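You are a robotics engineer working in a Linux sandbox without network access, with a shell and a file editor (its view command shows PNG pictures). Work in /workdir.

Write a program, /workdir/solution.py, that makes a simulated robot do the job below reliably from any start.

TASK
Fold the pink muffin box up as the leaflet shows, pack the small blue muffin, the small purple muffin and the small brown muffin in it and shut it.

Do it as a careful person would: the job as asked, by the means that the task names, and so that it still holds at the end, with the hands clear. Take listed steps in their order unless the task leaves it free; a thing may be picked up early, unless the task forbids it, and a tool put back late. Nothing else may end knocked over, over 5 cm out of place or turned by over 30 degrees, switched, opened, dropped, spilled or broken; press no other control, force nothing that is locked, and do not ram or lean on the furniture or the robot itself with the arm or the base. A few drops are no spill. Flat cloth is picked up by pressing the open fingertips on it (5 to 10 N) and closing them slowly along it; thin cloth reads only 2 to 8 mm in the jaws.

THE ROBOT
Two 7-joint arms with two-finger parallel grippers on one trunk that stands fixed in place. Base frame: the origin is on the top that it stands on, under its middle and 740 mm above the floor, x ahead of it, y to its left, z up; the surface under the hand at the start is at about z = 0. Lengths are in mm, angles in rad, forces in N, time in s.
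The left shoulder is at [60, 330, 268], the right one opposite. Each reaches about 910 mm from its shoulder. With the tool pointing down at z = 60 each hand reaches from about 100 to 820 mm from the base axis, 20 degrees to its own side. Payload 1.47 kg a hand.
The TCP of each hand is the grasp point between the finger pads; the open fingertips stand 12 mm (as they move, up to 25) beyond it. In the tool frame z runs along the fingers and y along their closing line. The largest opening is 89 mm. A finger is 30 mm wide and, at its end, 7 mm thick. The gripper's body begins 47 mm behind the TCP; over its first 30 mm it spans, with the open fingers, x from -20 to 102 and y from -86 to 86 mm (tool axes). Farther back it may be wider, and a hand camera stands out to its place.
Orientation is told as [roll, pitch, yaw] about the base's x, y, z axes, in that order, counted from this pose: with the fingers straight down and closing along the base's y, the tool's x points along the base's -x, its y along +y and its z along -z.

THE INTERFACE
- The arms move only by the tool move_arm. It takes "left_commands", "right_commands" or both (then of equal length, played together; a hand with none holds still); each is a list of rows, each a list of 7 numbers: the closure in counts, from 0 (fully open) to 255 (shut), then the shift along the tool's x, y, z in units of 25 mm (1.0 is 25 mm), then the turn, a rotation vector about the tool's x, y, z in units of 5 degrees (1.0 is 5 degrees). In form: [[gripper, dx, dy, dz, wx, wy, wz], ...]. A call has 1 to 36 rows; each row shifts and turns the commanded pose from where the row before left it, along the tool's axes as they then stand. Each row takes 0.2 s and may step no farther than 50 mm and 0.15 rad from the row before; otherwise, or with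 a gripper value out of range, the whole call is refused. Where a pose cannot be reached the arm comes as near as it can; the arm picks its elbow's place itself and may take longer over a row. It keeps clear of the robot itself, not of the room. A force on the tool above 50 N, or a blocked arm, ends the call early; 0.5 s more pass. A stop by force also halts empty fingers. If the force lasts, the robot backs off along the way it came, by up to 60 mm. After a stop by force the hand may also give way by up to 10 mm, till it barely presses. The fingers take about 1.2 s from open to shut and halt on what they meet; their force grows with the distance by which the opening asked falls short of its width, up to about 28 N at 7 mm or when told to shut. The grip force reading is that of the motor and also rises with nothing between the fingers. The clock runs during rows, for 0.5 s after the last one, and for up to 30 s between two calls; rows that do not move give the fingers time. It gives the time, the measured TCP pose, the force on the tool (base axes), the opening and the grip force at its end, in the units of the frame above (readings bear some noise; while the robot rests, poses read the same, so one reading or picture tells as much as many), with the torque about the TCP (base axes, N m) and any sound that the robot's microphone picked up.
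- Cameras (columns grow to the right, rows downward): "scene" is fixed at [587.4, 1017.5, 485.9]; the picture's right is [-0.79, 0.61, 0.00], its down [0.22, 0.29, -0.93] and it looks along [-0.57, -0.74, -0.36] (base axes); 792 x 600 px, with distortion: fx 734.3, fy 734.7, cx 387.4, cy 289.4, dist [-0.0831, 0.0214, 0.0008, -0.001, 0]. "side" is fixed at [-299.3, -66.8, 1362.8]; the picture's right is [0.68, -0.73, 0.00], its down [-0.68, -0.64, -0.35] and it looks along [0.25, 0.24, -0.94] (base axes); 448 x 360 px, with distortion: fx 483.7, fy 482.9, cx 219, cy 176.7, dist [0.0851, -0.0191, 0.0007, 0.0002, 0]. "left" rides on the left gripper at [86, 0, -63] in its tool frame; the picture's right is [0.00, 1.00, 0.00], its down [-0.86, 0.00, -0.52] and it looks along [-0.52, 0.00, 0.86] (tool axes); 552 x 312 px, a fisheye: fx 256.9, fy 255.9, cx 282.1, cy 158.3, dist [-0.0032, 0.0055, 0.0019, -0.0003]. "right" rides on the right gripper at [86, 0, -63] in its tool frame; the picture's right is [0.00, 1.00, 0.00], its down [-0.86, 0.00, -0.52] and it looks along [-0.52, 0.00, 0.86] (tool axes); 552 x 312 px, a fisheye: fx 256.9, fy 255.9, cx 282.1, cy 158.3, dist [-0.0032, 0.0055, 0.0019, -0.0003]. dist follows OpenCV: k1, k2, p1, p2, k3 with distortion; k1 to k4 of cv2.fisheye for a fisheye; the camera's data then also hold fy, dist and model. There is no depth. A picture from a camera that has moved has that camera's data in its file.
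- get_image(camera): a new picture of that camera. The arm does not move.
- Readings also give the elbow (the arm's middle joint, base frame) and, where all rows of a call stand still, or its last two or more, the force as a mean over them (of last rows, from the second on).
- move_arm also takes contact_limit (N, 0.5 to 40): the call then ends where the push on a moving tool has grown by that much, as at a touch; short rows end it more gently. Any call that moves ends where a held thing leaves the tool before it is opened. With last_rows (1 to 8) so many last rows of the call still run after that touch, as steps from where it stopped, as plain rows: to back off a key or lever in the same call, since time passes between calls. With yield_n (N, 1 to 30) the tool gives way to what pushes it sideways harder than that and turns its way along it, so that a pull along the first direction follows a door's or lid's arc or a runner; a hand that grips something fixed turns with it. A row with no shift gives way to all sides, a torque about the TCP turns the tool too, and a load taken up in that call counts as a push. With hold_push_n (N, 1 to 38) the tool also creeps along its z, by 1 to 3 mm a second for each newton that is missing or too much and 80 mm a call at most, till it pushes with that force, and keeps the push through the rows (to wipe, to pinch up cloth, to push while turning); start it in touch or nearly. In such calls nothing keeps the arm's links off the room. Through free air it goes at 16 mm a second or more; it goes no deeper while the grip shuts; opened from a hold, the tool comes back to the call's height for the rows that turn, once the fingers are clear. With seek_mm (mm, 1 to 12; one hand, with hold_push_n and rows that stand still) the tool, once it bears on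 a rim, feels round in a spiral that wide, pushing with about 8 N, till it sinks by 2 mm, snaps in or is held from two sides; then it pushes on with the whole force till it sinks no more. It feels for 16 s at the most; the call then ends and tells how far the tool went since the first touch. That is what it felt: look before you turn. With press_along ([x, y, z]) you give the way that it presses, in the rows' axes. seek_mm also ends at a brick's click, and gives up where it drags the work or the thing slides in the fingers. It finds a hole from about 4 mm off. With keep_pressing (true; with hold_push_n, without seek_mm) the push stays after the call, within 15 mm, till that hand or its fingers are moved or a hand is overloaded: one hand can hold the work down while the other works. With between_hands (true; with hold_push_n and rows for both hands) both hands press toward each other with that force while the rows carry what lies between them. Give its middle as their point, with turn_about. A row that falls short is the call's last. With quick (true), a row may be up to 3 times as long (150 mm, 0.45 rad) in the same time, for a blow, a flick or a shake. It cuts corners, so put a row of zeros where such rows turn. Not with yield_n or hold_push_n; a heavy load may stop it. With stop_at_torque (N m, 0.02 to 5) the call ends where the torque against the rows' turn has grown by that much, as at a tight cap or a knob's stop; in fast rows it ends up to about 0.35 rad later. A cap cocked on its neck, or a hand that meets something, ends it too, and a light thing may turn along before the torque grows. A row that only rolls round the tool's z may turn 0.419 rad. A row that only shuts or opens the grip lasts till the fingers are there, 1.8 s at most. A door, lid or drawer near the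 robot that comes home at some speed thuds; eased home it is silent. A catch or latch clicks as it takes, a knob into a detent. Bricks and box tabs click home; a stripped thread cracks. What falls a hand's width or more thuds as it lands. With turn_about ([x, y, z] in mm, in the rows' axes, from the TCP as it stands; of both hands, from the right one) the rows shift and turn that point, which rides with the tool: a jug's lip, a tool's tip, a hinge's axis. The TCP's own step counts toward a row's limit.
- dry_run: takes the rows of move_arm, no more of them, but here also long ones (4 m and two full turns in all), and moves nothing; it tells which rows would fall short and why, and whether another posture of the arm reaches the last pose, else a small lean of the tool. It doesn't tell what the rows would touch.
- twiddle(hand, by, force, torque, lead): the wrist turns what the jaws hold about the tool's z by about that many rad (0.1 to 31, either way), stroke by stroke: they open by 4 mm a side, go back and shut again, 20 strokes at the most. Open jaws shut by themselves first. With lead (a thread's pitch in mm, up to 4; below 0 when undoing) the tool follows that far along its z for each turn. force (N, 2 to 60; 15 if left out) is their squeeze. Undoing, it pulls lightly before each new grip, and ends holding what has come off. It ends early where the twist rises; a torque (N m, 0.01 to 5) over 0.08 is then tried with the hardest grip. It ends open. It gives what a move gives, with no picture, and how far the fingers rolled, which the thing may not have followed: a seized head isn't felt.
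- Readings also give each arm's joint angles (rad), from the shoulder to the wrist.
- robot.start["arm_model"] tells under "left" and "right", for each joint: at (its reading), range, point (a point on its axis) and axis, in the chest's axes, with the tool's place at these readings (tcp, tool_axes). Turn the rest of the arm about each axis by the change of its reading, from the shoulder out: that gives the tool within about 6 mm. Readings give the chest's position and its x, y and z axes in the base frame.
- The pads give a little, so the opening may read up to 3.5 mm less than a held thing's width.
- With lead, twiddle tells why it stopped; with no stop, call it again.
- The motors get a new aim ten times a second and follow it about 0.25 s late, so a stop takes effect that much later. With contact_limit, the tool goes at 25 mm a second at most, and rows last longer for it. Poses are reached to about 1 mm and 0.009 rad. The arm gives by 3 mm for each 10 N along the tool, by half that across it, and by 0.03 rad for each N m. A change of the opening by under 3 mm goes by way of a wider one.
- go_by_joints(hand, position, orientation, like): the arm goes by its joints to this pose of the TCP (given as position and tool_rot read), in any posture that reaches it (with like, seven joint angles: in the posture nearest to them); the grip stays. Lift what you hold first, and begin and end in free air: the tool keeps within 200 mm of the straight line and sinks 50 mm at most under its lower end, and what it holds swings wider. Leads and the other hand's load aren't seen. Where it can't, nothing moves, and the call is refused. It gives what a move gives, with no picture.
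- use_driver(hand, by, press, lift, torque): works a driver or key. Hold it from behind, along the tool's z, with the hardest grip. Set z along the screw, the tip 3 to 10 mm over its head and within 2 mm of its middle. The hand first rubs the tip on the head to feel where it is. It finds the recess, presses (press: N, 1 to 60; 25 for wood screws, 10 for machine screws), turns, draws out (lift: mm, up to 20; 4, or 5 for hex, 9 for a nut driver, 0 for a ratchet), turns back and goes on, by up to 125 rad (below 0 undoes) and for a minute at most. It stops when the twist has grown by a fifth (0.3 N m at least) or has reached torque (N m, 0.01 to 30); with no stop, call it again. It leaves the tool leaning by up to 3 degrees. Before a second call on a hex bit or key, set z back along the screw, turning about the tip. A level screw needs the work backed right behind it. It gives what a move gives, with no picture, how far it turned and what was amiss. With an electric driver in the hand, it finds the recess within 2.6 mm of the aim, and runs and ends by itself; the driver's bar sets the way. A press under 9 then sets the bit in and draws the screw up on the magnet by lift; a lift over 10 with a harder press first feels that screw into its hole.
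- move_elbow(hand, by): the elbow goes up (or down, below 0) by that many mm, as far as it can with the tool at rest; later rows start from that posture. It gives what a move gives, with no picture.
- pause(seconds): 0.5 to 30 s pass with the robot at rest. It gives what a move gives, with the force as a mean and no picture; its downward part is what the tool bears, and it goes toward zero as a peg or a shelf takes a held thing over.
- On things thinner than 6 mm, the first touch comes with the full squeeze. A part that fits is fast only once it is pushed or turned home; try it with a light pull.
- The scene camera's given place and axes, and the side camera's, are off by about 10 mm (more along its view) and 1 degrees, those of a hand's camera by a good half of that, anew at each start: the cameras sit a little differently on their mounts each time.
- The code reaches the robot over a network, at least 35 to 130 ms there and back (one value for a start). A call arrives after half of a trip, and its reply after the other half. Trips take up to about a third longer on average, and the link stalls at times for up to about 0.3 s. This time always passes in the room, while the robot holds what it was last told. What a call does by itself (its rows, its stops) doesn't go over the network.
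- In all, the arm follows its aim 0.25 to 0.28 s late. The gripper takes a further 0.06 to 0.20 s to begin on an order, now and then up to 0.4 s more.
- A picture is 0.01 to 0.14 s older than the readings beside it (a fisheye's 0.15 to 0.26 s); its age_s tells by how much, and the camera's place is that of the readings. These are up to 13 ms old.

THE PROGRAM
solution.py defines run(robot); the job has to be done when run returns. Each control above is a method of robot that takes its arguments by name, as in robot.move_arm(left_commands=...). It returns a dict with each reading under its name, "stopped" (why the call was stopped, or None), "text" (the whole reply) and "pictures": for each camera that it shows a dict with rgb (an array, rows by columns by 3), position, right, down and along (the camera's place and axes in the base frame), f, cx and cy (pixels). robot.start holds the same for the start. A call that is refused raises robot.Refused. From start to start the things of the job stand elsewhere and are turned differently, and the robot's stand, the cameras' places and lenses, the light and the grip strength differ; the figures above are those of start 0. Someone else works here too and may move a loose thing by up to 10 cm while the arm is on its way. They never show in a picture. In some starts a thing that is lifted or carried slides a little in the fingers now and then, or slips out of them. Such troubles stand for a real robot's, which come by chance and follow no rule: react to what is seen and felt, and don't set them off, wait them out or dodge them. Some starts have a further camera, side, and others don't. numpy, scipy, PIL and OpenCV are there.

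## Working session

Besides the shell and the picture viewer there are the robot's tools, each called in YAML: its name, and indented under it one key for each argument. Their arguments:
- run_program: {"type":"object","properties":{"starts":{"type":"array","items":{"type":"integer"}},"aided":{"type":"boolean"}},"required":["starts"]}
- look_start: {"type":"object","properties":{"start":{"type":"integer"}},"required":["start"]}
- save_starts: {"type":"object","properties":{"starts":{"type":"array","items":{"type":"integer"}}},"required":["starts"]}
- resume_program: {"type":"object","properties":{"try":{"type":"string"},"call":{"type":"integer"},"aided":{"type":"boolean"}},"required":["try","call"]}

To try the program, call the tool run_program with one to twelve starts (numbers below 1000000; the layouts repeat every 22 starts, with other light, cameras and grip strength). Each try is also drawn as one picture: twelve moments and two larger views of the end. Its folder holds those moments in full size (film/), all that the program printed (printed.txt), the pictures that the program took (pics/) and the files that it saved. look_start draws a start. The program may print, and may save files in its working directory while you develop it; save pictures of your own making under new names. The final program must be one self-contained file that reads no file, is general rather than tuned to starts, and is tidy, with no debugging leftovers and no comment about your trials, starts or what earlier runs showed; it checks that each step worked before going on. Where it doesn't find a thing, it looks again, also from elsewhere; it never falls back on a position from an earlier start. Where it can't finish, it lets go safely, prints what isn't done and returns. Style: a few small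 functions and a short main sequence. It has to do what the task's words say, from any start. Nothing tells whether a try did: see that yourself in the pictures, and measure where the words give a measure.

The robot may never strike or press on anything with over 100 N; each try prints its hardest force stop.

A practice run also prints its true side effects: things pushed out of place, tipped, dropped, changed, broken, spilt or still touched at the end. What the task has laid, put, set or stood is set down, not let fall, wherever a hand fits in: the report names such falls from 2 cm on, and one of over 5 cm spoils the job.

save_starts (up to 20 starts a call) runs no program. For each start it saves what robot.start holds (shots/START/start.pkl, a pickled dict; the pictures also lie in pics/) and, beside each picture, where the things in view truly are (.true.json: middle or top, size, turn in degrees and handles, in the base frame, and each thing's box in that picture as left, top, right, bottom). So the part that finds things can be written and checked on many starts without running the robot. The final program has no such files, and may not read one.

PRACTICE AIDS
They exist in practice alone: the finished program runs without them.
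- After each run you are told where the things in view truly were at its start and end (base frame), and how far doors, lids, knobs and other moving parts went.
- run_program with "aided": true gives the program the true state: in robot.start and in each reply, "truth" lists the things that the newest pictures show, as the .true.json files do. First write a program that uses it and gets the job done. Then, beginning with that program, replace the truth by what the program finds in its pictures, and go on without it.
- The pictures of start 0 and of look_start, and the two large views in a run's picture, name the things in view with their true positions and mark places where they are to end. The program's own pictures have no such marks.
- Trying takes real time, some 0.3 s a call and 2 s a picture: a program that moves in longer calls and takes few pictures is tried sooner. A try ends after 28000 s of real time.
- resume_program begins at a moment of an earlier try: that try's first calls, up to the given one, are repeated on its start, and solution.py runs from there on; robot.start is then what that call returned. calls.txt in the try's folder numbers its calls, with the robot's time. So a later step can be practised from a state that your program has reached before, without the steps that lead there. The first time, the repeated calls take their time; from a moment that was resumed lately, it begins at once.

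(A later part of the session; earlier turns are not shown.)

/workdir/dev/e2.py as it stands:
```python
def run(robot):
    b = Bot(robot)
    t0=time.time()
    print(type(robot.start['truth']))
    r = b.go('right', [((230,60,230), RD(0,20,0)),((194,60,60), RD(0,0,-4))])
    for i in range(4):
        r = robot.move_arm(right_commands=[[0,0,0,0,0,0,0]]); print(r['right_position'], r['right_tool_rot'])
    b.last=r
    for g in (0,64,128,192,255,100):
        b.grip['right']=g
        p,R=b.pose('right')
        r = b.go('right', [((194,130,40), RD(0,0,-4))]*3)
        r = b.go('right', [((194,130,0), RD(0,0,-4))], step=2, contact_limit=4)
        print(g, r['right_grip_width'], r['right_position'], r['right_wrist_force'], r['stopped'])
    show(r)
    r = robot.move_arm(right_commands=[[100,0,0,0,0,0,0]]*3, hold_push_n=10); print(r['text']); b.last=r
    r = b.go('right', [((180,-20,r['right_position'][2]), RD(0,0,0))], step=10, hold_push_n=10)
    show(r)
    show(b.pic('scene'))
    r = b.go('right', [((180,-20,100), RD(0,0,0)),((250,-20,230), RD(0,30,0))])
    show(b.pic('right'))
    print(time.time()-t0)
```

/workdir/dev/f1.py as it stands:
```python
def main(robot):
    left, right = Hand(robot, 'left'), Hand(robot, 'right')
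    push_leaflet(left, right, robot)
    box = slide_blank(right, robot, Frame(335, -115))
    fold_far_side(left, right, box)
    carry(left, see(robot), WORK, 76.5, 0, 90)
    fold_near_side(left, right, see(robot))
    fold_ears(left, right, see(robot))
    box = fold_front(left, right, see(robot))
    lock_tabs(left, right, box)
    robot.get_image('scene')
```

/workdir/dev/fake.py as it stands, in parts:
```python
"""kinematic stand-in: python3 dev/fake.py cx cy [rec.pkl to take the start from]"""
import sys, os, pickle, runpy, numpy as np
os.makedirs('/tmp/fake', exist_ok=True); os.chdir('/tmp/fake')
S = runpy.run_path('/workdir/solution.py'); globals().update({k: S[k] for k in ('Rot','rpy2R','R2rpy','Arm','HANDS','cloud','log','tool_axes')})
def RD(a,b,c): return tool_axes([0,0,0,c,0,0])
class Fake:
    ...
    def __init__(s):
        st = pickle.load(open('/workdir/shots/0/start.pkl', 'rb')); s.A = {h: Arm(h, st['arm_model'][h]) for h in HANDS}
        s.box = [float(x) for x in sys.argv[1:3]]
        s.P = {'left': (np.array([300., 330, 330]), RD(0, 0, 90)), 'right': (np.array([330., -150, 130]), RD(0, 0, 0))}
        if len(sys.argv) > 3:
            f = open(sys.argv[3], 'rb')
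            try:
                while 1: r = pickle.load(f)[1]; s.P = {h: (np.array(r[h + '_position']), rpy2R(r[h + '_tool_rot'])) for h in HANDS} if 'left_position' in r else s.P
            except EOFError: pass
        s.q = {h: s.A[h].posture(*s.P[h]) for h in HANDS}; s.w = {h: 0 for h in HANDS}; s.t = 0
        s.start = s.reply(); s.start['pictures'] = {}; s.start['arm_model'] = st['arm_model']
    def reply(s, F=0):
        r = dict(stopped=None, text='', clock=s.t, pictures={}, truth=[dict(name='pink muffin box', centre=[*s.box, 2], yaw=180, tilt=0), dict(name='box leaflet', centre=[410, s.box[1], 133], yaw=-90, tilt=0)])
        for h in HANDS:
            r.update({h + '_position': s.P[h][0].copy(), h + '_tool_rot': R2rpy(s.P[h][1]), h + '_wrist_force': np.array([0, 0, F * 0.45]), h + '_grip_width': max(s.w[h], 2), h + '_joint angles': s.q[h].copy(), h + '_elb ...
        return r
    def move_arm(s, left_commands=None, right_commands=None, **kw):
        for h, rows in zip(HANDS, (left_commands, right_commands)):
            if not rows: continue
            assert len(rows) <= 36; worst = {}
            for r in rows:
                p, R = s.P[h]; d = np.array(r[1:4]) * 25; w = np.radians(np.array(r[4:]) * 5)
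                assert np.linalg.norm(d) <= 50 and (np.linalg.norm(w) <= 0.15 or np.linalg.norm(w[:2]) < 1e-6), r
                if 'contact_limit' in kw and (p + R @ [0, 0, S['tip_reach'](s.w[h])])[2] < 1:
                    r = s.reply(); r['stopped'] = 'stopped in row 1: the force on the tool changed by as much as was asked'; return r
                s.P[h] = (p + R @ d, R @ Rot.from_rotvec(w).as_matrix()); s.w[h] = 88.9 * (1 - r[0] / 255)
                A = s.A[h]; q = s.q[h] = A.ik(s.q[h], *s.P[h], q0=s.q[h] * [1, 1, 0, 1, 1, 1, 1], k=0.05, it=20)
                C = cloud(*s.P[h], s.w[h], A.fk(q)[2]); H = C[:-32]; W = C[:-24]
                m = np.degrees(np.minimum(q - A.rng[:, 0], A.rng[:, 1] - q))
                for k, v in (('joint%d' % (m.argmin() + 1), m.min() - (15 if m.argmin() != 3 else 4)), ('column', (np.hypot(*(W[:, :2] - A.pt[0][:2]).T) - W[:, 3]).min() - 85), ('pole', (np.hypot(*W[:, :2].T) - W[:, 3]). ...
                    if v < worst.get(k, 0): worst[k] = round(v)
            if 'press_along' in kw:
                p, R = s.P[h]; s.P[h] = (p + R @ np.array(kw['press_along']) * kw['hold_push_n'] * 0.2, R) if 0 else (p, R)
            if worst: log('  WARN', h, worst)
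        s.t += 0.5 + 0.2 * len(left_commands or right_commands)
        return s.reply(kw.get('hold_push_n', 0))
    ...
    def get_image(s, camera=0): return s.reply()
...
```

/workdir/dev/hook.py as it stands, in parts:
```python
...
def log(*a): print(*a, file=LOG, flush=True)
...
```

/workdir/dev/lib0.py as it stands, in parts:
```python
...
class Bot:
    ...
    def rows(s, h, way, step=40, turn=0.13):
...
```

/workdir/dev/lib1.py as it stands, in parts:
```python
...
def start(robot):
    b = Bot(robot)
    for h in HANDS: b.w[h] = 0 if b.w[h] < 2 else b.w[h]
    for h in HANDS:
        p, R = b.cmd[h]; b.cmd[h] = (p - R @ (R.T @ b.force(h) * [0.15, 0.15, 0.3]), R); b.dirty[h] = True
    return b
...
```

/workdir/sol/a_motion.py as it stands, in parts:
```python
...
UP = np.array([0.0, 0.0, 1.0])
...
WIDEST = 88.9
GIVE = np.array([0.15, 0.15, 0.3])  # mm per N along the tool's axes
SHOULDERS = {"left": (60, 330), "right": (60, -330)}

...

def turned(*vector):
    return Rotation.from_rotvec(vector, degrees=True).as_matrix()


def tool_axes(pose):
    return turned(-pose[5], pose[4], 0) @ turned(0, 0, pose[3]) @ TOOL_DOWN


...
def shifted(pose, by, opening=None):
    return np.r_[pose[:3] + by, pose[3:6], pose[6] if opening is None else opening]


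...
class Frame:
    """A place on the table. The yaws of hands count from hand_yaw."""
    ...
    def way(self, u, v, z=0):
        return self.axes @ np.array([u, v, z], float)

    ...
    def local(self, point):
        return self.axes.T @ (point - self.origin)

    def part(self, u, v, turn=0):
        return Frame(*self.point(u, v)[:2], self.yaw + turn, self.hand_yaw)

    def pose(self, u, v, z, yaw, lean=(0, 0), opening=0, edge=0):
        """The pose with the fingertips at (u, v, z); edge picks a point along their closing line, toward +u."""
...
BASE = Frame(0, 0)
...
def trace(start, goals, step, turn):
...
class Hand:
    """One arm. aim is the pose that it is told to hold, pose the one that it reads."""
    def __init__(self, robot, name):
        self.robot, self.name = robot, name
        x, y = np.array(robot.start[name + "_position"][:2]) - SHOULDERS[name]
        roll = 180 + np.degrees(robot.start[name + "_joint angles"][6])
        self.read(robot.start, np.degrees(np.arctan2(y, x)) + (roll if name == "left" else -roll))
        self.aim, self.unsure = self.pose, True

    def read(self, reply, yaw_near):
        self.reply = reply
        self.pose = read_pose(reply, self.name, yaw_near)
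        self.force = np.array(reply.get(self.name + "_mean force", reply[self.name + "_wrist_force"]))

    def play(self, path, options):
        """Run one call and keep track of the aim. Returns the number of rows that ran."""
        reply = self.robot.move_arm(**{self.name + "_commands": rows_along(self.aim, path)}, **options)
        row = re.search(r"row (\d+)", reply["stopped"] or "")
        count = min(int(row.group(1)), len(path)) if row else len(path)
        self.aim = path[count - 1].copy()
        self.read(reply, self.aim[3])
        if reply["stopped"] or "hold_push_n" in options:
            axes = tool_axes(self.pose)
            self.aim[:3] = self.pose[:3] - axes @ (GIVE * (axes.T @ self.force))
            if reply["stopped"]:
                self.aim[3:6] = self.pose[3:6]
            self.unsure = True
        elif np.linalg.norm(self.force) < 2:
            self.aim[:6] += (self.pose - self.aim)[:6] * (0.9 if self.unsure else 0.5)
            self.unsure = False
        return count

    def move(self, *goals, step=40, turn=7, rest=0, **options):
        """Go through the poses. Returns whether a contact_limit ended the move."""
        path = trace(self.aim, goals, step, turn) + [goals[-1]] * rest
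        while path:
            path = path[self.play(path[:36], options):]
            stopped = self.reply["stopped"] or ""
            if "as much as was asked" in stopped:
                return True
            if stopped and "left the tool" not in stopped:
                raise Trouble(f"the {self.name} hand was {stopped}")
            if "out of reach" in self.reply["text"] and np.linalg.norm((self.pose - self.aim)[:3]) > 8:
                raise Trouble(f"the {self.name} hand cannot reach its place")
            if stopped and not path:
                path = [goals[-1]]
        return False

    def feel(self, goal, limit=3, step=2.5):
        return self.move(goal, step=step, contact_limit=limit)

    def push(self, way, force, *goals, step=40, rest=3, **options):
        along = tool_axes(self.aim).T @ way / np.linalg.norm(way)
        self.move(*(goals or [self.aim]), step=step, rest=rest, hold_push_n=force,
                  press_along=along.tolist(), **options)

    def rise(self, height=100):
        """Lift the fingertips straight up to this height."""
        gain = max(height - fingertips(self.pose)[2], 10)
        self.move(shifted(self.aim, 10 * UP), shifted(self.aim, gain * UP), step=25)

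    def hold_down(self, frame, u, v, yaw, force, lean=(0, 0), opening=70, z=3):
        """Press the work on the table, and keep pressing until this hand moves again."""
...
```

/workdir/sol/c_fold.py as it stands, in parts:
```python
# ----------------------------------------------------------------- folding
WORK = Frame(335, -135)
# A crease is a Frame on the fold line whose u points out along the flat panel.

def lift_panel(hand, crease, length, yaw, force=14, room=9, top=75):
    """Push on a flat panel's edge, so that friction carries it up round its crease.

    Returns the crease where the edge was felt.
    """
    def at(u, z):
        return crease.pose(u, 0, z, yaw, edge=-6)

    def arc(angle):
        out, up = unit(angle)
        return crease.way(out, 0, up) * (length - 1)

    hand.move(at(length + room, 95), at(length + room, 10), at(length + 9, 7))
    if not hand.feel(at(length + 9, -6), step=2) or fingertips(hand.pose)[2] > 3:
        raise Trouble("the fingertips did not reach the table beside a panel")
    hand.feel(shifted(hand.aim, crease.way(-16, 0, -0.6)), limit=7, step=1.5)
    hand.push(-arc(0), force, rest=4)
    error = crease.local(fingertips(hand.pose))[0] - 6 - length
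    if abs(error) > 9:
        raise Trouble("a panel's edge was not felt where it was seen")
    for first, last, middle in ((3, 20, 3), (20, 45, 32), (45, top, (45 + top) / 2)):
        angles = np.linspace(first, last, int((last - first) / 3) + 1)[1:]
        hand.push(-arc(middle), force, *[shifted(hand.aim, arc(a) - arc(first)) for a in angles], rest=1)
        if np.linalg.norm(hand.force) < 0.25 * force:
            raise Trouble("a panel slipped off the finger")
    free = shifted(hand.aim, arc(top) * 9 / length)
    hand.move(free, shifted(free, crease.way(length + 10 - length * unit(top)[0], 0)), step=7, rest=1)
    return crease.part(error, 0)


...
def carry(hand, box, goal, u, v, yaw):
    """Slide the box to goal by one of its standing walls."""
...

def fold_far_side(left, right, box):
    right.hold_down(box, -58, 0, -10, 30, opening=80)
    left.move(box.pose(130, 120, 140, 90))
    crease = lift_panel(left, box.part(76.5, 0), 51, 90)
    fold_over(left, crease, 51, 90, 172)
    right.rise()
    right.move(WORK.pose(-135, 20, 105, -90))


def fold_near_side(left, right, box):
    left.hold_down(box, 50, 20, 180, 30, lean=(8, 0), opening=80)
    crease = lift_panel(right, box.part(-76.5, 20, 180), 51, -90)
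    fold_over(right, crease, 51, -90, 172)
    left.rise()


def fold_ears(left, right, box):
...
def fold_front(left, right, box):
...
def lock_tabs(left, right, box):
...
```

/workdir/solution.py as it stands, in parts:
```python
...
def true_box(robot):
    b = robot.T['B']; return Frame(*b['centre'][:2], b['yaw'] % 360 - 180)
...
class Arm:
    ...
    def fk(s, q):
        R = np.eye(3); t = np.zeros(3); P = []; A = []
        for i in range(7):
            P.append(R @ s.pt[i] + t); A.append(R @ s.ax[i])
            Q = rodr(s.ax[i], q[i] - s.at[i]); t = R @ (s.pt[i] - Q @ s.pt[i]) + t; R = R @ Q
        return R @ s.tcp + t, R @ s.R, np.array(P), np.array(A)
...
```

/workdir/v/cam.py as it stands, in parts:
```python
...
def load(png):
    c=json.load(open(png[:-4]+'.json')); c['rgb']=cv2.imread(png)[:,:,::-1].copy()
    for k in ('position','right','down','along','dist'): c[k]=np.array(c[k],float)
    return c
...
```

```bash
cd /workdir; python3 - <<'E'
p='sol/a_motion.py'; s=open(p).read()
s=s.replace('''GIVE = np.array([0.15, 0.15, 0.3])  # mm per N along the tool's axes
SHOULDERS = {"left": (60, 330), "right": (60, -330)}''','''SHOULDERS = {"left": np.array([60, 330, 268]), "right": np.array([60, -330, 268])}''')
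s=s.replace('''x, y = np.array(robot.start[name + "_position"][:2]) - SHOULDERS[name]''','''x, y, _ = robot.start[name + "_position"] - SHOULDERS[name]''')
s=s.replace('''    def play(self, path, options):''','''    def give(self, force):
        """How far the TCP yields to a force; each joint is a spring (N mm per rad)."""
        tcp, shoulder, elbow = self.pose[:3], SHOULDERS[self.name], np.array(self.reply[self.name + "_elbow"])
        level = normal(np.cross(UP, tcp - shoulder))
        wrist = tcp + np.cross(level, 76 * tool_axes(self.pose)[:, 2]) - 247 * tool_axes(self.pose)[:, 2]
        joints = ((shoulder, UP, 1.5e6), (shoulder, level, 1.5e6), (shoulder, elbow - shoulder, 1e6),
                  (elbow, level, 1e6), (wrist, wrist - elbow, 1e6), (wrist, level, 0.8e6))
        levers = np.array([np.cross(normal(axis), tcp - point) / np.sqrt(spring) for point, axis, spring in joints])
        return levers.T @ levers @ force

    def play(self, path, options):''')
s=s.replace('''            axes = tool_axes(self.pose)
            self.aim[:3] = self.pose[:3] - axes @ (GIVE * (axes.T @ self.force))
''','''            self.aim[:3] = self.pose[:3] - self.give(self.force)
''')
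s=s.replace('''def turned(*vector):''','''def normal(vector):
    return vector / np.linalg.norm(vector)


def turned(*vector):''')
s=s.replace('''along = tool_axes(self.aim).T @ way / np.linalg.norm(way)''','''along = tool_axes(self.aim).T @ normal(way)''')
open(p,'w').write(s)
p='sol/c_fold.py'; s=open(p).read()
s=s.replace("""    hand.feel(shifted(hand.aim, crease.way(-16, 0, -0.6)), limit=7, step=1.5)
    hand.push(-arc(0), force, rest=4)
""","""    low = np.r_[hand.pose[:2], hand.pose[2] + 0.3, hand.aim[3:]]
    hand.feel(shifted(low, crease.way(-17, 0)), limit=4, step=1.5)
    hand.move(shifted(hand.aim, hand.give(crease.way(-force, 0) + hand.force)), step=2, rest=3)
""")
open(p,'w').write(s)
p='dev/fake.py'; s=open(p).read()
s=s.replace("m = np.degrees(","P, X = A.fk(q)[2:]; K = P[4] + X[4] * ((P[3] - P[4]) @ X[4])\n                m = np.degrees(")
s=s.replace("('far',","('wall', K[1] + 352), ('far',").replace("h + '_elbow': np.zeros(3)","h + '_elbow': s.A[h].fk(s.q[h])[2][3]")
open(p,'w').write(s)
import pickle,numpy as np
for k in range(20):
    st=pickle.load(open(f'shots/{k}/start.pkl','rb')); print(k,np.round(st['left_position']),np.round(st['right_position']),end=' | ' if k%2==0 else '\n')
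E
cat > dev/pre.py <<'E'
def see(robot):
    robot.get_image('side' if 'side' in robot.start['pictures'] else 'scene'); return true_box(robot)
def park(h):
    h.move(BASE.pose(330, 330, 200, 90) if h.name == 'left' else BASE.pose(400, -300, 130, -45))
def push_leaflet(left, right, robot):
    t = robot.T['box leaflet']; x, y = t['centre'][:2]
    left.rise(290); right.rise(290)
    if y > 0: left.move(BASE.pose(250, 400, 290, 90))
    else: right.move(BASE.pose(400, -400, 290, -45))
    hand = right if y > 0 else left
    hand.move(BASE.pose(x - 140, y, 290, 0, opening=80), BASE.pose(x - 140, y, 20, 0, opening=80))
    hand.move(BASE.pose(497, y, 20, 0, opening=80), step=15)
    hand.move(BASE.pose(400, y, 110, 0, opening=80))
    if y < 0: right.move(BASE.pose(400, -400, 130, -45))
def slide_blank(left, right, robot, goal):
    for k in range(4):
        box = see(robot)
        d = goal.origin - box.origin
        if np.linalg.norm(d) < 25: break
        u, v, _ = box.local(np.array([max(box.origin[0], 165), -100, 0]))
        u, v = np.clip(u, -50, 100), np.clip(v, -60, 50)
        if k == 0: hand = right if box.origin[1] > 0 else left
        hand.hold_down(box, u, v, 0, 7, opening=0)
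        hand.push(-UP, 7, shifted(hand.aim, d), step=15, rest=1)
        hand.rise()
    park(left)
    return box
E
sed -i 's/slide_blank(right/slide_blank(left, right/' dev/f1.py; dev/mk f1; python3 dev/fake.py 335 -135
cd /tmp/fake; python3 - <<'E'
import runpy,pickle,numpy as np
S=runpy.run_path('/workdir/solution.py')
f=open('/workdir/runs/033_start0/rec.pkl','rb'); R={}
try:
    while 1: n,r=pickle.load(f); R[n]=r
except EOFError: pass
class Rb: pass
for n,h in ((38,'left'),(32,'left'),(47,'right'),(28,'right')):
    b=Rb(); b.start=R[n]; H=S['Hand'](b,h); print(n,H.give(H.force),(np.array([H.give(e) for e in np.eye(3)])*100).round().tolist())
E
```

```text
0 [ 68. 730. 283.] [388.  53. 263.] | 1 [ 68. 730. 343.] [463.  14. 330.]
2 [ 68. 730. 333.] [388.  49. 303.] | 3 [382. 261. 336.] [ 373. -121.  298.]
4 [ 68. 730. 267.] [462.  21. 288.] | 5 [476. 242. 240.] [ 362. -149.  316.]
6 [ 68. 730. 308.] [385.  74. 314.] | 7 [412. 212. 295.] [ 616. -111.  243.]
8 [392. 246. 325.] [554. -95. 267.] | 9 [ 68. 730. 342.] [391.  28. 268.]
10 [ 68. 730. 343.] [386.  67. 262.] | 11 [ 68. 730. 327.] [388.  52. 326.]
12 [421. 192. 274.] [ 409. -217.  273.] | 13 [ 68. 730. 287.] [461.  40. 260.]
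14 [ 68. 730. 343.] [462.  34. 280.] | 15 [282. 663. 240.] [383. -80. 336.]
16 [409. 218. 257.] [ 571. -103.  259.] | 17 [ 68. 730. 343.] [390.  37. 240.]
18 [ 68. 731. 314.] [386.  67. 276.] | 19 [ 68. 730. 342.] [521.  11. 264.]
time 231
  WARN right {'wall': -27} >> #2 rise R[ 330. -150. 290.] w2 |
  WARN right {'wall': -33} >> #3 push_leaflet R[ 400. -400. 289.8] w2 
  WARN right {'wall': -31} >> #26 fold_far_side R[ 200.2 -114.8 105. ]
  WARN right {'wall': -33} >> #36 lift_panel R[ 192.6 -114.9 6.9] w2 |
  WARN right {'wall': -9} >> #43 lift_panel R[ 182.1 -113. 55.2] w2 |
  WARN right {'wall': -74} >> #47 fold_over R[ 206.2 -115. 109.9] w2 |
  WARN right {'wall': -108} >> #52 fold_ear R[ 212.5 -225.6 11.9] w2 |
  WARN right {'joint4': -3} >> #53 fold_ear R[ 262.7 -180.4 12. ] w11 |
  WARN right {'wall': -5} >> #55 fold_ear R[ 285. -177. 97.] w76 |
  WARN right {'wall': -47} >> #105 lock_tabs R[280.4 -53. 66.1] w2 |
  WARN right {'wall': -106} >> #112 lock_tabs R[ 335.3 -230.8 130.2] w2
  GAP 17 [ 351.  -103.7  220.     0. ] [ 349.3 -120.8  222.     0. ] row 3 >> #113 rise L[377. -52.7 100. ] w30 |
38 [ 3.4 -2.8  7.6] [[34.0, 12.0, 3.0], [12.0, 35.0, -26.0], [3.0, -26.0, 40.0]]
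32 [5.4 0.5 2.8] [[42.0, 14.0, 13.0], [14.0, 43.0, -27.0], [13.0, -27.0, 44.0]]
47 [0.  0.1 0.1] [[19.0, 14.0, 12.0], [14.0, 32.0, 18.0], [12.0, 18.0, 12.0]]
28 [0.9 1.6 1.4] [[30.0, 13.0, 16.0], [13.0, 28.0, 14.0], [16.0, 14.0, 13.0]]
```

```bash
cd /workdir; python3 - <<'E'
p='sol/c_fold.py'; s=open(p).read()
s=s.replace("WORK = Frame(335, -135)\n","").replace("def fold_far_side(left, right, box):","def fold_far_side(left, right, box, work):").replace("WORK.pose","work.pose")
open(p,'w').write(s)
p='dev/fake.py'; s=open(p).read()
s=s.replace("('wall', K[1] + 352)","('wall', K[1] + 352 + 300 * (s.box[1] < -100))").replace("centre=[410, s.box[1], 133]","centre=[410, 120 if s.box[1] > -100 else -180, 133]").replace("np.array([330., -150, 130]), RD(0, 0, 0)","np.array([390., 50, 260]), RD(0, 0, 0)")
s=s.replace("                if 'contact_limit' in kw and (p + R @ [0, 0, S['tip_reach'](s.w[h])])[2] < 1:","                if 'contact_limit' in kw and ((R @ d)[2] < -1 and (p + R @ [0, 0, S['tip_reach'](s.w[h])])[2] < 1 or abs((R @ d)[2]) < 1 and r is rows[min(6, len(rows) - 1)]):")
open(p,'w').write(s)
E
cat > dev/f1.py <<'E'
def main(robot):
    left, right = Hand(robot, 'left'), Hand(robot, 'right')
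    work = Frame(335, -10 if robot.T['box leaflet']['centre'][1] > 0 else -135)
    if os.environ.get('FAKE'): work = true_box(robot)
    push_leaflet(left, right, robot)
    box = slide_blank(left, right, robot, work)
    fold_far_side(left, right, box, work)
    carry(left, see(robot), work, 76.5, 0, 90)
    fold_near_side(left, right, see(robot))
    fold_ears(left, right, see(robot))
    box = fold_front(left, right, see(robot))
    lock_tabs(left, right, box)
    robot.get_image('scene')
E
sed -i "s/^os.makedirs/os.environ['FAKE']='1'; os.makedirs/" dev/fake.py
dev/mk f1; for cy in -10 20 50; do echo $cy; python3 dev/fake.py 335 $cy; done
```

```text
-10
time 223
  WARN left {'column': -7} >> #3 push_leaflet L[250. 400. 289.8] w2 |
  GAP 19 [374.   64.1 304.1  58. ] [277.  -10.  270.7  50. ] row 11 >> #14 lift_panel L[469. -10. -0.4] w2 row 
  GAP 19 [376.5  62.5 301.1  58. ] [277.  -10.  270.7  50. ] row 4 >> #15 lift_panel L[463.2 -11.3 -3.4] w2 |
  GAP 19 [376.1  62.6 303.9  58. ] [277.  -10.  270.7  50. ] row 0 >> #16 lift_panel L[460.2 -11.3 11.1] w2 F[
  GAP 7 [370.8  40.8 313.8  58. ] [277.  -10.  270.7  50. ] row 10 >> #18 lift_panel L[426.2 -11.3 42.3] w2 F[
  GAP 9 [371.7  40.5 318.1  58. ] [277.  -10.  270.7  50. ] row 0 >> #19 lift_panel L[476.3 -11.3 50.8] w2 |
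  GAP 13 [360.1  68.6 403.6  58. ] [277.  -10.  362.7  50. ] row 4 >> #24 rise R[277. -10. 100.] w80 |
  GAP 16 [360.1  68.6 403.6  58. ] [270.6  -8.3 363.9  50. ] row 0 >> #25 fold_far_side R[200.2 10.3 105.1] w2
  GAP 6 [333.7  78.7 313.5  58. ] [242.2  10.7 318.3  50. ] row 10 >> #41 lift_panel R[242.2 10.7 46.6] w2 F[0
  GAP 7 [333.7  78.7 313.5  58. ] [241.   10.7 322.6  50. ] row 0 >> #42 lift_panel R[192.1 10.7 55.1] w2 |
  WARN right {'wall': -1} >> #51 fold_ear R[ 212.5 -100.6 11.9] w2 |
  WARN right {'wall': -10} >> #104 lock_tabs R[280.4 64.8 66.2] w2 |
  WARN right {'wall': 0} >> #111 lock_tabs R[ 335.2 -113.1 130.3] w2
  GAP 17 [351.  14. 220.   0.] [349.2  -3.1 222.    0. ] row 3 >> #112 rise L[377. 65. 100.] w30 |
20
time 223
  WARN left {'column': -7} >> #3 push_leaflet L[250. 400. 289.8] w2 |
  GAP 14 [371.6  89.5 305.4  58. ] [277.   20.  270.7  50. ] row 11 >> #14 lift_panel L[469. 20. -0.4] w2 row 1
  GAP 15 [374.3  88.1 302.3  58. ] [277.   20.  270.7  50. ] row 4 >> #15 lift_panel L[463.3 19. -3.4] w2 |
  GAP 15 [373.9  88.2 305.   58. ] [277.   20.  270.7  50. ] row 0 >> #16 lift_panel L[460.4 19. 11.1] w2 F[0 
  GAP 17 [369.7  89.1 318.   58. ] [277.   20.  270.7  50. ] row 0 >> #17 lift_panel L[448.8 19. 29.3] w2 F[0 
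  GAP 4 [368.6  68.4 313.8  58. ] [277.   20.  270.7  50. ] row 10 >> #18 lift_panel L[426.3 19. 42.2] w2 F[0 
  GAP 7 [369.5  68.1 318.   58. ] [277.   20.  270.7  50. ] row 0 >> #19 lift_panel L[476.4 19. 50.8] w2 |
  GAP 9 [357.4  94.2 404.5  58. ] [277.   20.  362.7  50. ] row 4 >> #24 rise R[277. 20. 100.] w80 |
  GAP 12 [357.4  94.2 404.5  58. ] [270.6  21.7 363.9  50. ] row 0 >> #25 fold_far_side R[200.2 40.3 105.1] w2
  GAP 18 [272.4 142.2 393.5  58. ] [200.2  40.3 376.8  50. ] row 3 >> #27 carry L[411.5 20. 22. ] w60 |
  GAP 19 [272.4 142.9 394.8  58. ] [200.2  40.3 376.8  50. ] row 0 >> #28 carry L[411.5 20. 21.8] w2 |
  GAP 19 [272.  143.2 396.   58. ] [200.2  40.3 376.8  50. ] row 0 >> #29 carry L[411.5 20. 21.8] w2 |
  GAP 19 [272.  143.2 396.   58. ] [200.2  40.3 376.8  50. ] row 0 >> #30 carry L[411.5 20. 25.4] w60 |
  GAP 19 [298.2 120.1 369.8  58. ] [200.2  40.3 376.8  50. ] row 0 >> #31 rise L[411.5 20. 100. ] w60 |
  GAP 1 [331.4 103.9 314.7  58. ] [242.7  40.4 318.3  50. ] row 10 >> #41 lift_panel R[242.7 40.4 46.5] w2 F[0
  GAP 2 [304.4 126.4 350.5  58. ] [241.5  40.4 322.5  50. ] row 0 >> #42 lift_panel R[192.6 40.4 55.1] w2 |
  GAP 17 [277.4 148.9 386.3  58. ] [216.7  40.  381.6  50. ] row 2 >> #46 fold_over R[216.7 40. 109.9] w2 |
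  GAP 16 [298.1 133.1 390.3  58. ] [216.7  40.  381.6  50. ] row 2 >> #47 rise L[385. 40. 100.] w80 |
  GAP 18 [315.9 140.6 291.9  58. ] [251.9 130.3 251.6   0. ] row 1 >> #110 rise R[280.3 95.3 100. ] w2 |
  GAP 17 [351.   44.5 220.    0. ] [349.2  27.4 222.1   0. ] row 3 >> #112 rise L[377. 95.5 100. ] w30 |
50
time 222
  WARN left {'column': -7} >> #3 push_leaflet L[250. 400. 289.8] w2 |
  GAP 10 [369.2 114.5 306.4  58. ] [277.   50.  270.7  50. ] row 11 >> #14 lift_panel L[469. 50. -0.4] w2 row 1
  GAP 11 [372.  113.3 303.3  58. ] [277.   50.  270.7  50. ] row 4 >> #15 lift_panel L[463.5 49.2 -3.5] w2 |
  GAP 11 [371.5 113.4 306.   58. ] [277.   50.  270.7  50. ] row 0 >> #16 lift_panel L[460.5 49.2 11. ] w2 F[0
  GAP 13 [367.2 114.3 319.   58. ] [277.   50.  270.7  50. ] row 0 >> #17 lift_panel L[448.9 49.2 29.2] w2 F[0
  GAP 1 [366.3  95.6 313.7  58. ] [277.   50.  270.7  50. ] row 10 >> #18 lift_panel L[426.5 49.2 42.2] w2 F[0
  GAP 4 [367.3  95.4 318.   58. ] [277.   50.  270.7  50. ] row 0 >> #19 lift_panel L[476.6 49.2 50.7] w2 |
  GAP 4 [354.5 119.5 405.3  58. ] [277.   50.  362.7  50. ] row 4 >> #24 rise R[277. 50. 100.] w80 |
  GAP 8 [354.5 119.5 405.3  58. ] [270.6  51.7 363.9  50. ] row 0 >> #25 fold_far_side R[200.2 70.3 105.2] w2
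  GAP 10 [268.8 163.8 396.3  58. ] [200.2  70.3 376.9  50. ] row 3 >> #27 carry L[411.5 50. 22. ] w60 |
  GAP 10 [268.5 164.2 397.5  58. ] [200.2  70.3 376.9  50. ] row 0 >> #28 carry L[411.5 50. 21.8] w2 |
  GAP 10 [268.1 164.5 398.7  58. ] [200.2  70.3 376.9  50. ] row 2 >> #29 carry L[411.5 50. 21.8] w2 |
  GAP 10 [268.1 164.5 398.7  58. ] [200.2  70.3 376.9  50. ] row 0 >> #30 carry L[411.5 50. 25.4] w60 |
  GAP 11 [294.6 143.3 371.6  58. ] [200.2  70.3 376.9  50. ] row 0 >> #31 rise L[411.5 50. 100. ] w60 |
  GAP 14 [272.6 167.6 389.1  58. ] [200.2  70.3 376.9  50. ] row 15 >> #33 hold_down L[385. 70. 10.1] w80 |
  GAP 17 [274.2 169.9 389.1  58. ] [200.2  70.3 376.9  50. ] row 0 >> #34 hold_down L[385. 70. 10.1] w80 F[ 0 
  GAP 15 [301.6 149.3 352.4  58. ] [220.8  70.2 305.3  50. ] row 8 >> #40 lift_panel R[220.8 70.2 33.6] w2 F[0
  GAP -4 [329.  128.7 315.8  58. ] [243.2  70.2 318.2  50. ] row 10 >> #41 lift_panel R[243.2 70.2 46.5] w2 F[0
  GAP -5 [301.6 149.3 352.4  58. ] [242.1  70.2 322.5  50. ] row 0 >> #42 lift_panel R[193.1 70.2 55. ] w2 |
  GAP 7 [274.2 169.8 389.1  58. ] [217.2  70.  381.6  50. ] row 2 >> #46 fold_over R[217.2 70. 109.9] w2 |
  GAP 8 [294.5 156.1 392.   58. ] [217.2  70.  381.6  50. ] row 2 >> #47 rise L[385. 70. 100.] w80 |
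  GAP 18 [316.7 145.5 396.   58. ] [217.2  70.  381.6  50. ] row 0 >> #49 hold_down L[335.2 209.8 8.3] w70 |
  GAP 16 [313.1 167.  291.9  58. ] [251.8 160.7 251.6   0. ] row 1 >> #110 rise R[280.3 125.7 100. ] w2 |
  GAP 17 [351.   74.9 220.    0. ] [349.2  57.8 222.1   0. ] row 3 >> #112 rise L[377. 125.9 100. ] w30 |
```

```bash
cd /workdir; python3 - <<'E'
p='sol/c_fold.py'; s=open(p).read()
s=s.replace("right.hold_down(box, -58, 0, -10, 30, opening=80)","right.hold_down(box, -58, -15, -10, 30, opening=80)").replace("box.part(76.5, 0), 51, 90)","box.part(76.5, 10), 51, 90)")
s=s.replace("left.hold_down(box, 50, 20, 180, 30, lean=(8, 0), opening=80)","left.hold_down(box, 50, 28, 180, 30, lean=(8, 0), opening=80)").replace("box.part(-76.5, 20, 180)","box.part(-76.5, 5, 180)").replace("work.pose(-135, 20, 105, -90)","work.pose(-135, 5, 105, -90)")
open(p,'w').write(s)
E
sed -i 's/BASE.pose(250, 400, 290, 90)/BASE.pose(290, 420, 290, 90)/' dev/pre.py; dev/mk f1;  python3 dev/fake.py 335 -10
```

```text
time 223
  GAP 19 [370.1  50.  313.8  58. ] [277.  -25.  270.7  50. ] row 10 >> #18 lift_panel L[426.2 -1.2 42.3] w2 F[0
  GAP 20 [333.1  85.4 313.8  58. ] [241.9  -4.2 318.3  50. ] row 10 >> #41 lift_panel R[241.9 -4.2 46.6] w2 F[0
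  WARN right {'wall': -1} >> #51 fold_ear R[ 212.5 -100.6 11.9] w2 |
  WARN right {'wall': -10} >> #104 lock_tabs R[280.4 64.8 66.2] w2 |
  WARN right {'wall': 0} >> #111 lock_tabs R[ 335.2 -113.1 130.3] w2
  GAP 17 [351.  14. 220.   0.] [349.2  -3.1 222.    0. ] row 3 >> #112 rise L[377. 65. 100.] w30 |
```

run_program:
  starts: [0,3]
  aided: true

```text
start 0: the program crashed; ended at 82 s after 41 calls; force stops 0; side effects: muffin box is still touched; muffin box right side is still touched; picture: runs/036_start0/film.png
truly, at the start (base frame, mm): pink muffin box middle [194.0, 155.0, 2.0], turned 176.0 degrees; small blue muffin middle [206.0, 473.0, 21.0], turned -111.0 degrees; pink muffin box inside top [194.0, 153.0, 3.0], turned 176.0 degrees; small purple muffin middle [121.0, 497.0, 21.0], turned -41.0 degrees; small brown muffin middle [42.0, 537.0, 21.0], turned 29.0 degrees; box leaflet middle [417.0, 121.0, 133.0], turned -92.0 degrees; pink muffin box left back ear middle [289.0, 41.0, 2.0], turned to 0.0 degrees (shut 90.0, open 0.0); pink muffin box left side middle [296.0, 148.0, 2.0], turned to -0.0 degrees (shut 90.0, open 0.0); pink muffin box left lid wing middle [271.0, -64.0, 2.0], turned to 0.0 degrees (shut 90.0, open 0.0); pink muffin box back wall middle [187.0, 48.0, 2.0], turned to -0.0 degrees (shut 90.0, open 0.0); pink muffin box left front ear middle [303.0, 255.0, 2.0], turned to -0.0 degrees (shut 90.0, open 0.0); pink muffin box lid middle [180.0, -54.0, 2.0], turned to 0.0 degrees (shut 90.0, open 0.0); folded blue t-shirt middle [292.0, 871.0, 31.0], turned -89.0 degrees; long platter middle [123.0, 501.0, 6.0], turned 69.0 degrees; folded navy t-shirt middle [295.0, 875.0, 10.0], turned -91.0 degrees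; pink muffin box front wall middle [202.0, 262.0, 2.0], turned to -0.0 degrees (shut 90.0, open 0.0)
truly, at the end (base frame, mm): pink muffin box middle [332.0, 6.0, 2.0], turned 173.0 degrees; small blue muffin middle [206.0, 473.0, 21.0], turned -111.0 degrees; pink muffin box inside top [331.0, 4.0, 3.0], turned 173.0 degrees; small purple muffin middle [121.0, 497.0, 21.0], turned -41.0 degrees; small brown muffin middle [42.0, 537.0, 21.0], turned 29.0 degrees; pink muffin box right side middle [230.0, 18.0, 2.0], turned to 0.4 degrees (shut 90.0, open 0.0); pink muffin box right back ear middle [218.0, -88.0, 2.0], turned to 0.4 degrees (shut 90.0, open 0.0); pink muffin box back wall middle [319.0, -100.0, 2.0], turned to 0.0 degrees (shut 90.0, open 0.0); pink muffin box left side middle [413.0, -4.0, 27.0], turned to 77.2 degrees (shut 90.0, open 0.0); pink muffin box right front ear middle [243.0, 125.0, 2.0], turned to -0.0 degrees (shut 90.0, open 0.0); pink muffin box front wall middle [345.0, 113.0, 2.0], turned to 0.0 degrees (shut 90.0, open 0.0); pink muffin box left front ear middle [432.0, 101.0, 25.0], turned to -12.5 degrees (shut 90.0, open 0.0); pink muffin box wall top middle [348.0, 141.0, 2.0], turned to 0.0 degrees (shut 90.0, open 0.0); pink muffin box left back ear middle [406.0, -110.0, 25.0], turned to -12.5 degrees (shut 90.0, open 0.0); pink muffin box inner wall middle [351.0, 170.0, 2.0], turned to 0.0 degrees (shut 90.0, open 0.0); box leaflet middle [599.0, 120.0, 133.0], turned -90.0 degrees
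truly, parts that move: pink muffin box left back ear turns from 90 (shut) to 0 (open) degrees: 0 at the start, -28.8 to 0.2 on the way, -12.5 at the end; pink muffin box left side turns from 90 (shut) to 0 (open) degrees: -0 at the start, -0 to 147.6 on the way, 77.2 at the end; pink muffin box left lid wing turns from 90 (shut) to 0 (open) degrees: 0 at the start, 0 to 0.1 on the way, 0.1 at the end; pink muffin box back wall turns from 90 (shut) to 0 (open) degrees: -0 at the start, -0 to 0.2 on the way, 0 at the end; pink muffin box left front ear turns from 90 (shut) to 0 (open) degrees: -0 at the start, -28.9 to 0.2 on the way, -12.5 at the end; pink muffin box lid turns from 90 (shut) to 0 (open) degrees: 0 at the start, 0 to 0 on the way, -0 at the end; pink muffin box front wall turns from 90 (shut) to 0 (open) degrees: -0 at the start, -0 to 0.1 on the way, 0 at the end; pink muffin box lid flap turns from 90 (shut) to 0 (open) degrees: 0 at the start, 0 to 0 on the way, 0 at the end
Traceback (most recent call last):
  File "solution.py", line 408, in run
    try: main(spy)
         ~~~~^^^^^
  File "solution.py", line 509, in main
    fold_far_side(left, right, box, work)
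    ~~~~~~~~~~~~~^^^^^^^^^^^^^^^^^^^^^^^^
  File "solution.py", line 303, in fold_far_side
    right.rise()
    ~~~~~~~~~~^^
  File "solution.py", line 188, in rise
    self.move(shifted(self.aim, 10 * UP), shifted(self.aim, gain * UP), step=25)
    ~~~~~~~~~^^^^^^^^^^^^^^^^^^^^^^^^^^^^^^^^^^^^^^^^^^^^^^^^^^^^^^^^^^^^^^^^^^^
  File "solution.py", line 165, in move
    path = path[self.play(path[:36], options):]
                ~~~~~~~~~^^^^^^^^^^^^^^^^^^^^
  File "solution.py", line 146, in play
    reply = self.robot.move_arm(**{self.name + "_commands": rows_along(self.aim, path)}, **options)
  File "solution.py", line 397, in move_arm
    r = s.r.move_arm(**kw); what = ''
Refused: row 1 steps farther than a row can; nothing moved

start 3: the program ran to its end; ended at 25 s after 12 calls; force stops 1, the hardest at 50 N; side effects: none; picture: runs/036_start3/film.png
truly, at the start (base frame, mm): pink muffin box middle [74.0, -149.0, 2.0], turned 174.0 degrees; small blue muffin middle [98.0, 196.0, 21.0], turned 83.0 degrees; pink muffin box inside top [74.0, -151.0, 3.0], turned 174.0 degrees; small purple muffin middle [187.0, 193.0, 21.0], turned 153.0 degrees; small brown muffin middle [273.0, 174.0, 21.0], turned -137.0 degrees; box leaflet middle [336.0, -176.0, 133.0], turned -89.0 degrees; pink muffin box left front ear middle [187.0, -53.0, 2.0], turned to -0.0 degrees (shut 90.0, open 0.0); pink muffin box left side middle [176.0, -160.0, 2.0], turned to -0.0 degrees (shut 90.0, open 0.0); pink muffin box left back ear middle [165.0, -266.0, 2.0], turned to 0.0 degrees (shut 90.0, open 0.0); long platter middle [186.0, 189.0, 6.0], turned -97.0 degrees; pink muffin box front wall middle [85.0, -42.0, 2.0], turned to -0.0 degrees (shut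 90.0, open 0.0); pink muffin box wall top middle [88.0, -14.0, 2.0], turned to -0.0 degrees (shut 90.0, open 0.0); pink muffin box inner wall middle [91.0, 15.0, 2.0], turned to 0.0 degrees (shut 90.0, open 0.0); pink muffin box back wall middle [63.0, -256.0, 2.0], turned to -0.0 degrees (shut 90.0, open 0.0); pink muffin box left lid wing middle [144.0, -370.0, 2.0], turned to 0.0 degrees (shut 90.0, open 0.0)
truly, at the end (base frame, mm): pink muffin box middle [145.0, -140.0, 2.0], turned 169.0 degrees; small blue muffin middle [98.0, 196.0, 21.0], turned 83.0 degrees; pink muffin box inside top [145.0, -142.0, 3.0], turned 169.0 degrees; small purple muffin middle [187.0, 193.0, 21.0], turned 153.0 degrees; small brown muffin middle [273.0, 174.0, 21.0], turned -137.0 degrees; pink muffin box left front ear middle [266.0, -55.0, 2.0], turned to 0.1 degrees (shut 90.0, open 0.0); pink muffin box left side middle [245.0, -160.0, 2.0], turned to -0.1 degrees (shut 90.0, open 0.0); pink muffin box front wall middle [166.0, -35.0, 2.0], turned to -0.0 degrees (shut 90.0, open 0.0); pink muffin box wall top middle [172.0, -7.0, 2.0], turned to 0.0 degrees (shut 90.0, open 0.0); pink muffin box inner wall middle [177.0, 21.0, 2.0], turned to 0.0 degrees (shut 90.0, open 0.0); pink muffin box left back ear middle [224.0, -265.0, 2.0], turned to 0.0 degrees (shut 90.0, open 0.0); pink muffin box back wall middle [124.0, -245.0, 2.0], turned to -0.0 degrees (shut 90.0, open 0.0); pink muffin box right front ear middle [66.0, -15.0, 2.0], turned to 0.0 degrees (shut 90.0, open 0.0); pink muffin box left lid wing middle [193.0, -367.0, 2.0], turned to 0.0 degrees (shut 90.0, open 0.0); pink muffin box right side middle [45.0, -120.0, 2.0], turned to 0.0 degrees (shut 90.0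, open 0.0); box leaflet middle [600.0, -177.0, 133.0], turned -90.0 degrees
truly, parts that move: pink muffin box left front ear turns from 90 (shut) to 0 (open) degrees: -0 at the start, -0 to 0.1 on the way, 0.1 at the end; pink muffin box left side turns from 90 (shut) to 0 (open) degrees: -0 at the start, -0.1 to -0 on the way, -0.1 at the end; pink muffin box left back ear turns from 90 (shut) to 0 (open) degrees: 0 at the start, 0 to 0 on the way, 0 at the end; pink muffin box front wall turns from 90 (shut) to 0 (open) degrees: -0 at the start, -0 to -0 on the way, -0 at the end; pink muffin box wall top turns from 90 (shut) to 0 (open) degrees: -0 at the start, -0 to -0 on the way, 0 at the end; pink muffin box inner wall turns from 90 (shut) to 0 (open) degrees: 0 at the start, 0 to 0 on the way, 0 at the end; pink muffin box back wall turns from 90 (shut) to 0 (open) degrees: -0 at the start, -0 to -0 on the way, -0 at the end; pink muffin box left lid wing turns from 90 (shut) to 0 (open) degrees: 0 at the start, 0 to 0 on the way, 0 at the end
```

```bash
cd /workdir; cat runs/036_start0/log.txt; for s in 3; do echo; tail -n 12 runs/036_start$s/log.txt; done
```

```text
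#1 rise L[ 68.2 729.9 291.1] w89 | B(194,155 y-4.0) leaf(417,121 y-92) bl(206,473,21) br(42,537,21) pu(121,497,21)
#2 rise R[387.8 52. 290. ] w89 |
#3 push_leaflet L[273.4 444.3 288. ] w8 |
#4 push_leaflet L[290. 420.4 289.5] w0 |
#5 push_leaflet R[278.1 123.4 21.4] w81 |
#6 push_leaflet R[496. 117.9 20.5] w81 | leaf(599,120 y-90)
#7 push_leaflet R[400.1 121.6 108.8] w81 |
#8 see pic side |
#9 hold_down R[209.6 95.2 8.6] w0 |
#10 hold_down R[210. 95.2 2.5] w0 F[-1 -2 5] |
#11 slide_blank R[350.4 -70.8 2.9] w0 F[-1 2 5] | B(295,57 y-7.0)
#12 rise R[349.4 -70.3 98.5] w0 |
#13 see pic side |
#14 hold_down R[308. -3.9 8.8] w0 |
#15 hold_down R[308.1 -3.9 2.4] w0 F[-1 -1 4] |
#16 slide_blank R[349.3 -70. 2.8] w0 F[-2 2 7] | B(325,19 y-7.0)
#17 rise R[348. -71.8 96.6] w0 | B(325,18 y-7.0)
#18 see pic side |
#19 hold_down R[333.1 -43.4 9.9] w0 |
#20 hold_down R[333.4 -43.3 2.3] w0 F[-1 -1 5] | B(325,19 y-7.0)
#21 slide_blank R[343.8 -69.5 2.5] w0 F[-2 2 8] | B(332,5 y-7.0)
#22 rise R[342.2 -71.3 96.6] w0 |
#23 see pic side |
#24 park L[330. 331.4 198.8] w0 F[ 1 -1 -1] |
#25 hold_down R[272. -1.9 7.2] w80 |
#26 hold_down R[272.5 -1.1 2.3] w85 F[-4 -5 22] |
#27 fold_far_side L[476.7 107.5 141.5] w0 |
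#28 lift_panel L[473.4 -2.2 7.8] w0 |
#29 lift_panel L[475. -2.2 -0.3] w0 row 6: TOUCH | B(332,6 y-7.0)
#30 lift_panel L[466. -0.9 0.9] w0 F[2 0 0] row 10: TOUCH |
#31 lift_panel L[465.2 -0.5 -0.2] w0 F[8 0 0] |
#32 lift_panel L[462. 0.9 14.8] w0 F[13 1 -1] | LS17
#33 lift_panel L[448.8 2.5 35.8] w0 F[12 0 8] | LS46
  GAP 19 [370.8  64.2 318.2  58. ] [274.    3.4 263.2  50. ] row 10
#34 lift_panel L[423.4 5.4 49.2] w0 F[ 6 5 13] | B(331,6 y-7.0) LS79
#35 lift_panel L[464.4 -3.8 49.3] w0 | B(332,6 y-7.0) LS38
#36 fold_over L[470.4 -2. 16.5] w0 |
#37 fold_over L[384.9 7.3 17.7] w0 F[ 6 3 25] | LBE-29 LFE-29 LS148
#38 fold_over L[453.8 0.3 34.6] w0 | LBE-12 LFE-12 LS77
#39 fold_over L[454.6 1.4 109.1] w0 |
#40 rise R[273.2 0.5 3. ] w78 F[0 1 2] row 3: LEFT |

#2 rise R[ 372.5 -120.7 294.7] w89 |
#3 push_leaflet R[ 400.7 -400.1 290.4] w0 |
#4 push_leaflet L[ 195.1 -176.3 19.8] w80 |
#5 push_leaflet L[ 497.6 -174.7 20.4] w80 F[-2 0 2] | leaf(600,-177 y-90)
#6 push_leaflet L[ 400.9 -174.6 110.4] w80 |
#7 push_leaflet R[ 400. -399.2 128.9] w0 |
#8 see pic side |
#9 hold_down L[ 164.4 -109.4 7.8] w0 |
#10 hold_down L[ 164.8 -109.3 2.7] w0 F[0 1 4] |
#11 slide_blank L[308.2 -99. -0.2] w0 F[-1 1 3] row 12: the force on the tool passed its limit at 50 N (the readings are from after the stop) | B(145,-140 y-11.0)
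TROUBLE the left hand was stopped in row 12 (left hand): the force on the tool passed its limit at 50 N (the readings are from after the stop); the commanded pose is now the measured one
#12 run pic scene |
```

```bash
cd /workdir; python3 - <<'E'
p='sol/a_motion.py'; s=open(p).read()
s=s.replace("""            if stopped and not path:
                path = [goals[-1]]
""","""            if stopped:
                path = trace(self.aim, path or goals[-1:], step, turn)
""")
open(p,'w').write(s)
E
cat > dev/f2.py <<'E'
def main(robot):
    left, right = Hand(robot, 'left'), Hand(robot, 'right')
    robot.check = False
    box = see(robot)
    right.hold_down(box, 30, 0, 0, 7, opening=0)
    right.push(-UP, 7, shifted(right.aim, np.array([70, -100, 0])), step=15, rest=1); right.rise(30)
    sg = -1
    for w, yaw, F, step, lean in ((0,-90,3,15,0), (0,-90,15,15,0), (0,-90,7,4,0), (0,-90,7,40,0), (85,-90,3,15,0), (85,-90,15,15,0), (85,-90,7,4,0), (85,-90,7,40,0), (0,0,7,15,20), (0,0,7,15,-20), (0,-90,7,15,20), (40,-90,25,15,0)):
        box = true_box(robot)
        right.move(box.pose(20, -30 * sg, 30, yaw, (0, lean * sg), w), box.pose(20, -30 * sg, 8 + abs(lean) * 0.25, yaw, (0, lean * sg), w))
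        right.push(-UP, F, keep_pressing=True)
        a, p = true_box(robot), right.pose[:3].copy()
        right.push(-UP, F, shifted(right.aim, np.array([0, 80 * sg, 0])), step=step, rest=1)
        b = true_box(robot)
        log('RES', w, yaw, F, step, lean, 'dir', sg, 'ratio %.2f' % ((b.origin - a.origin)[1] / (right.pose[1] - p[1])), 'turn %.0f' % (b.yaw - a.yaw), right.force)
        right.rise(30); sg = -sg
E
dev/mk f2
```

```text
(no output)
```

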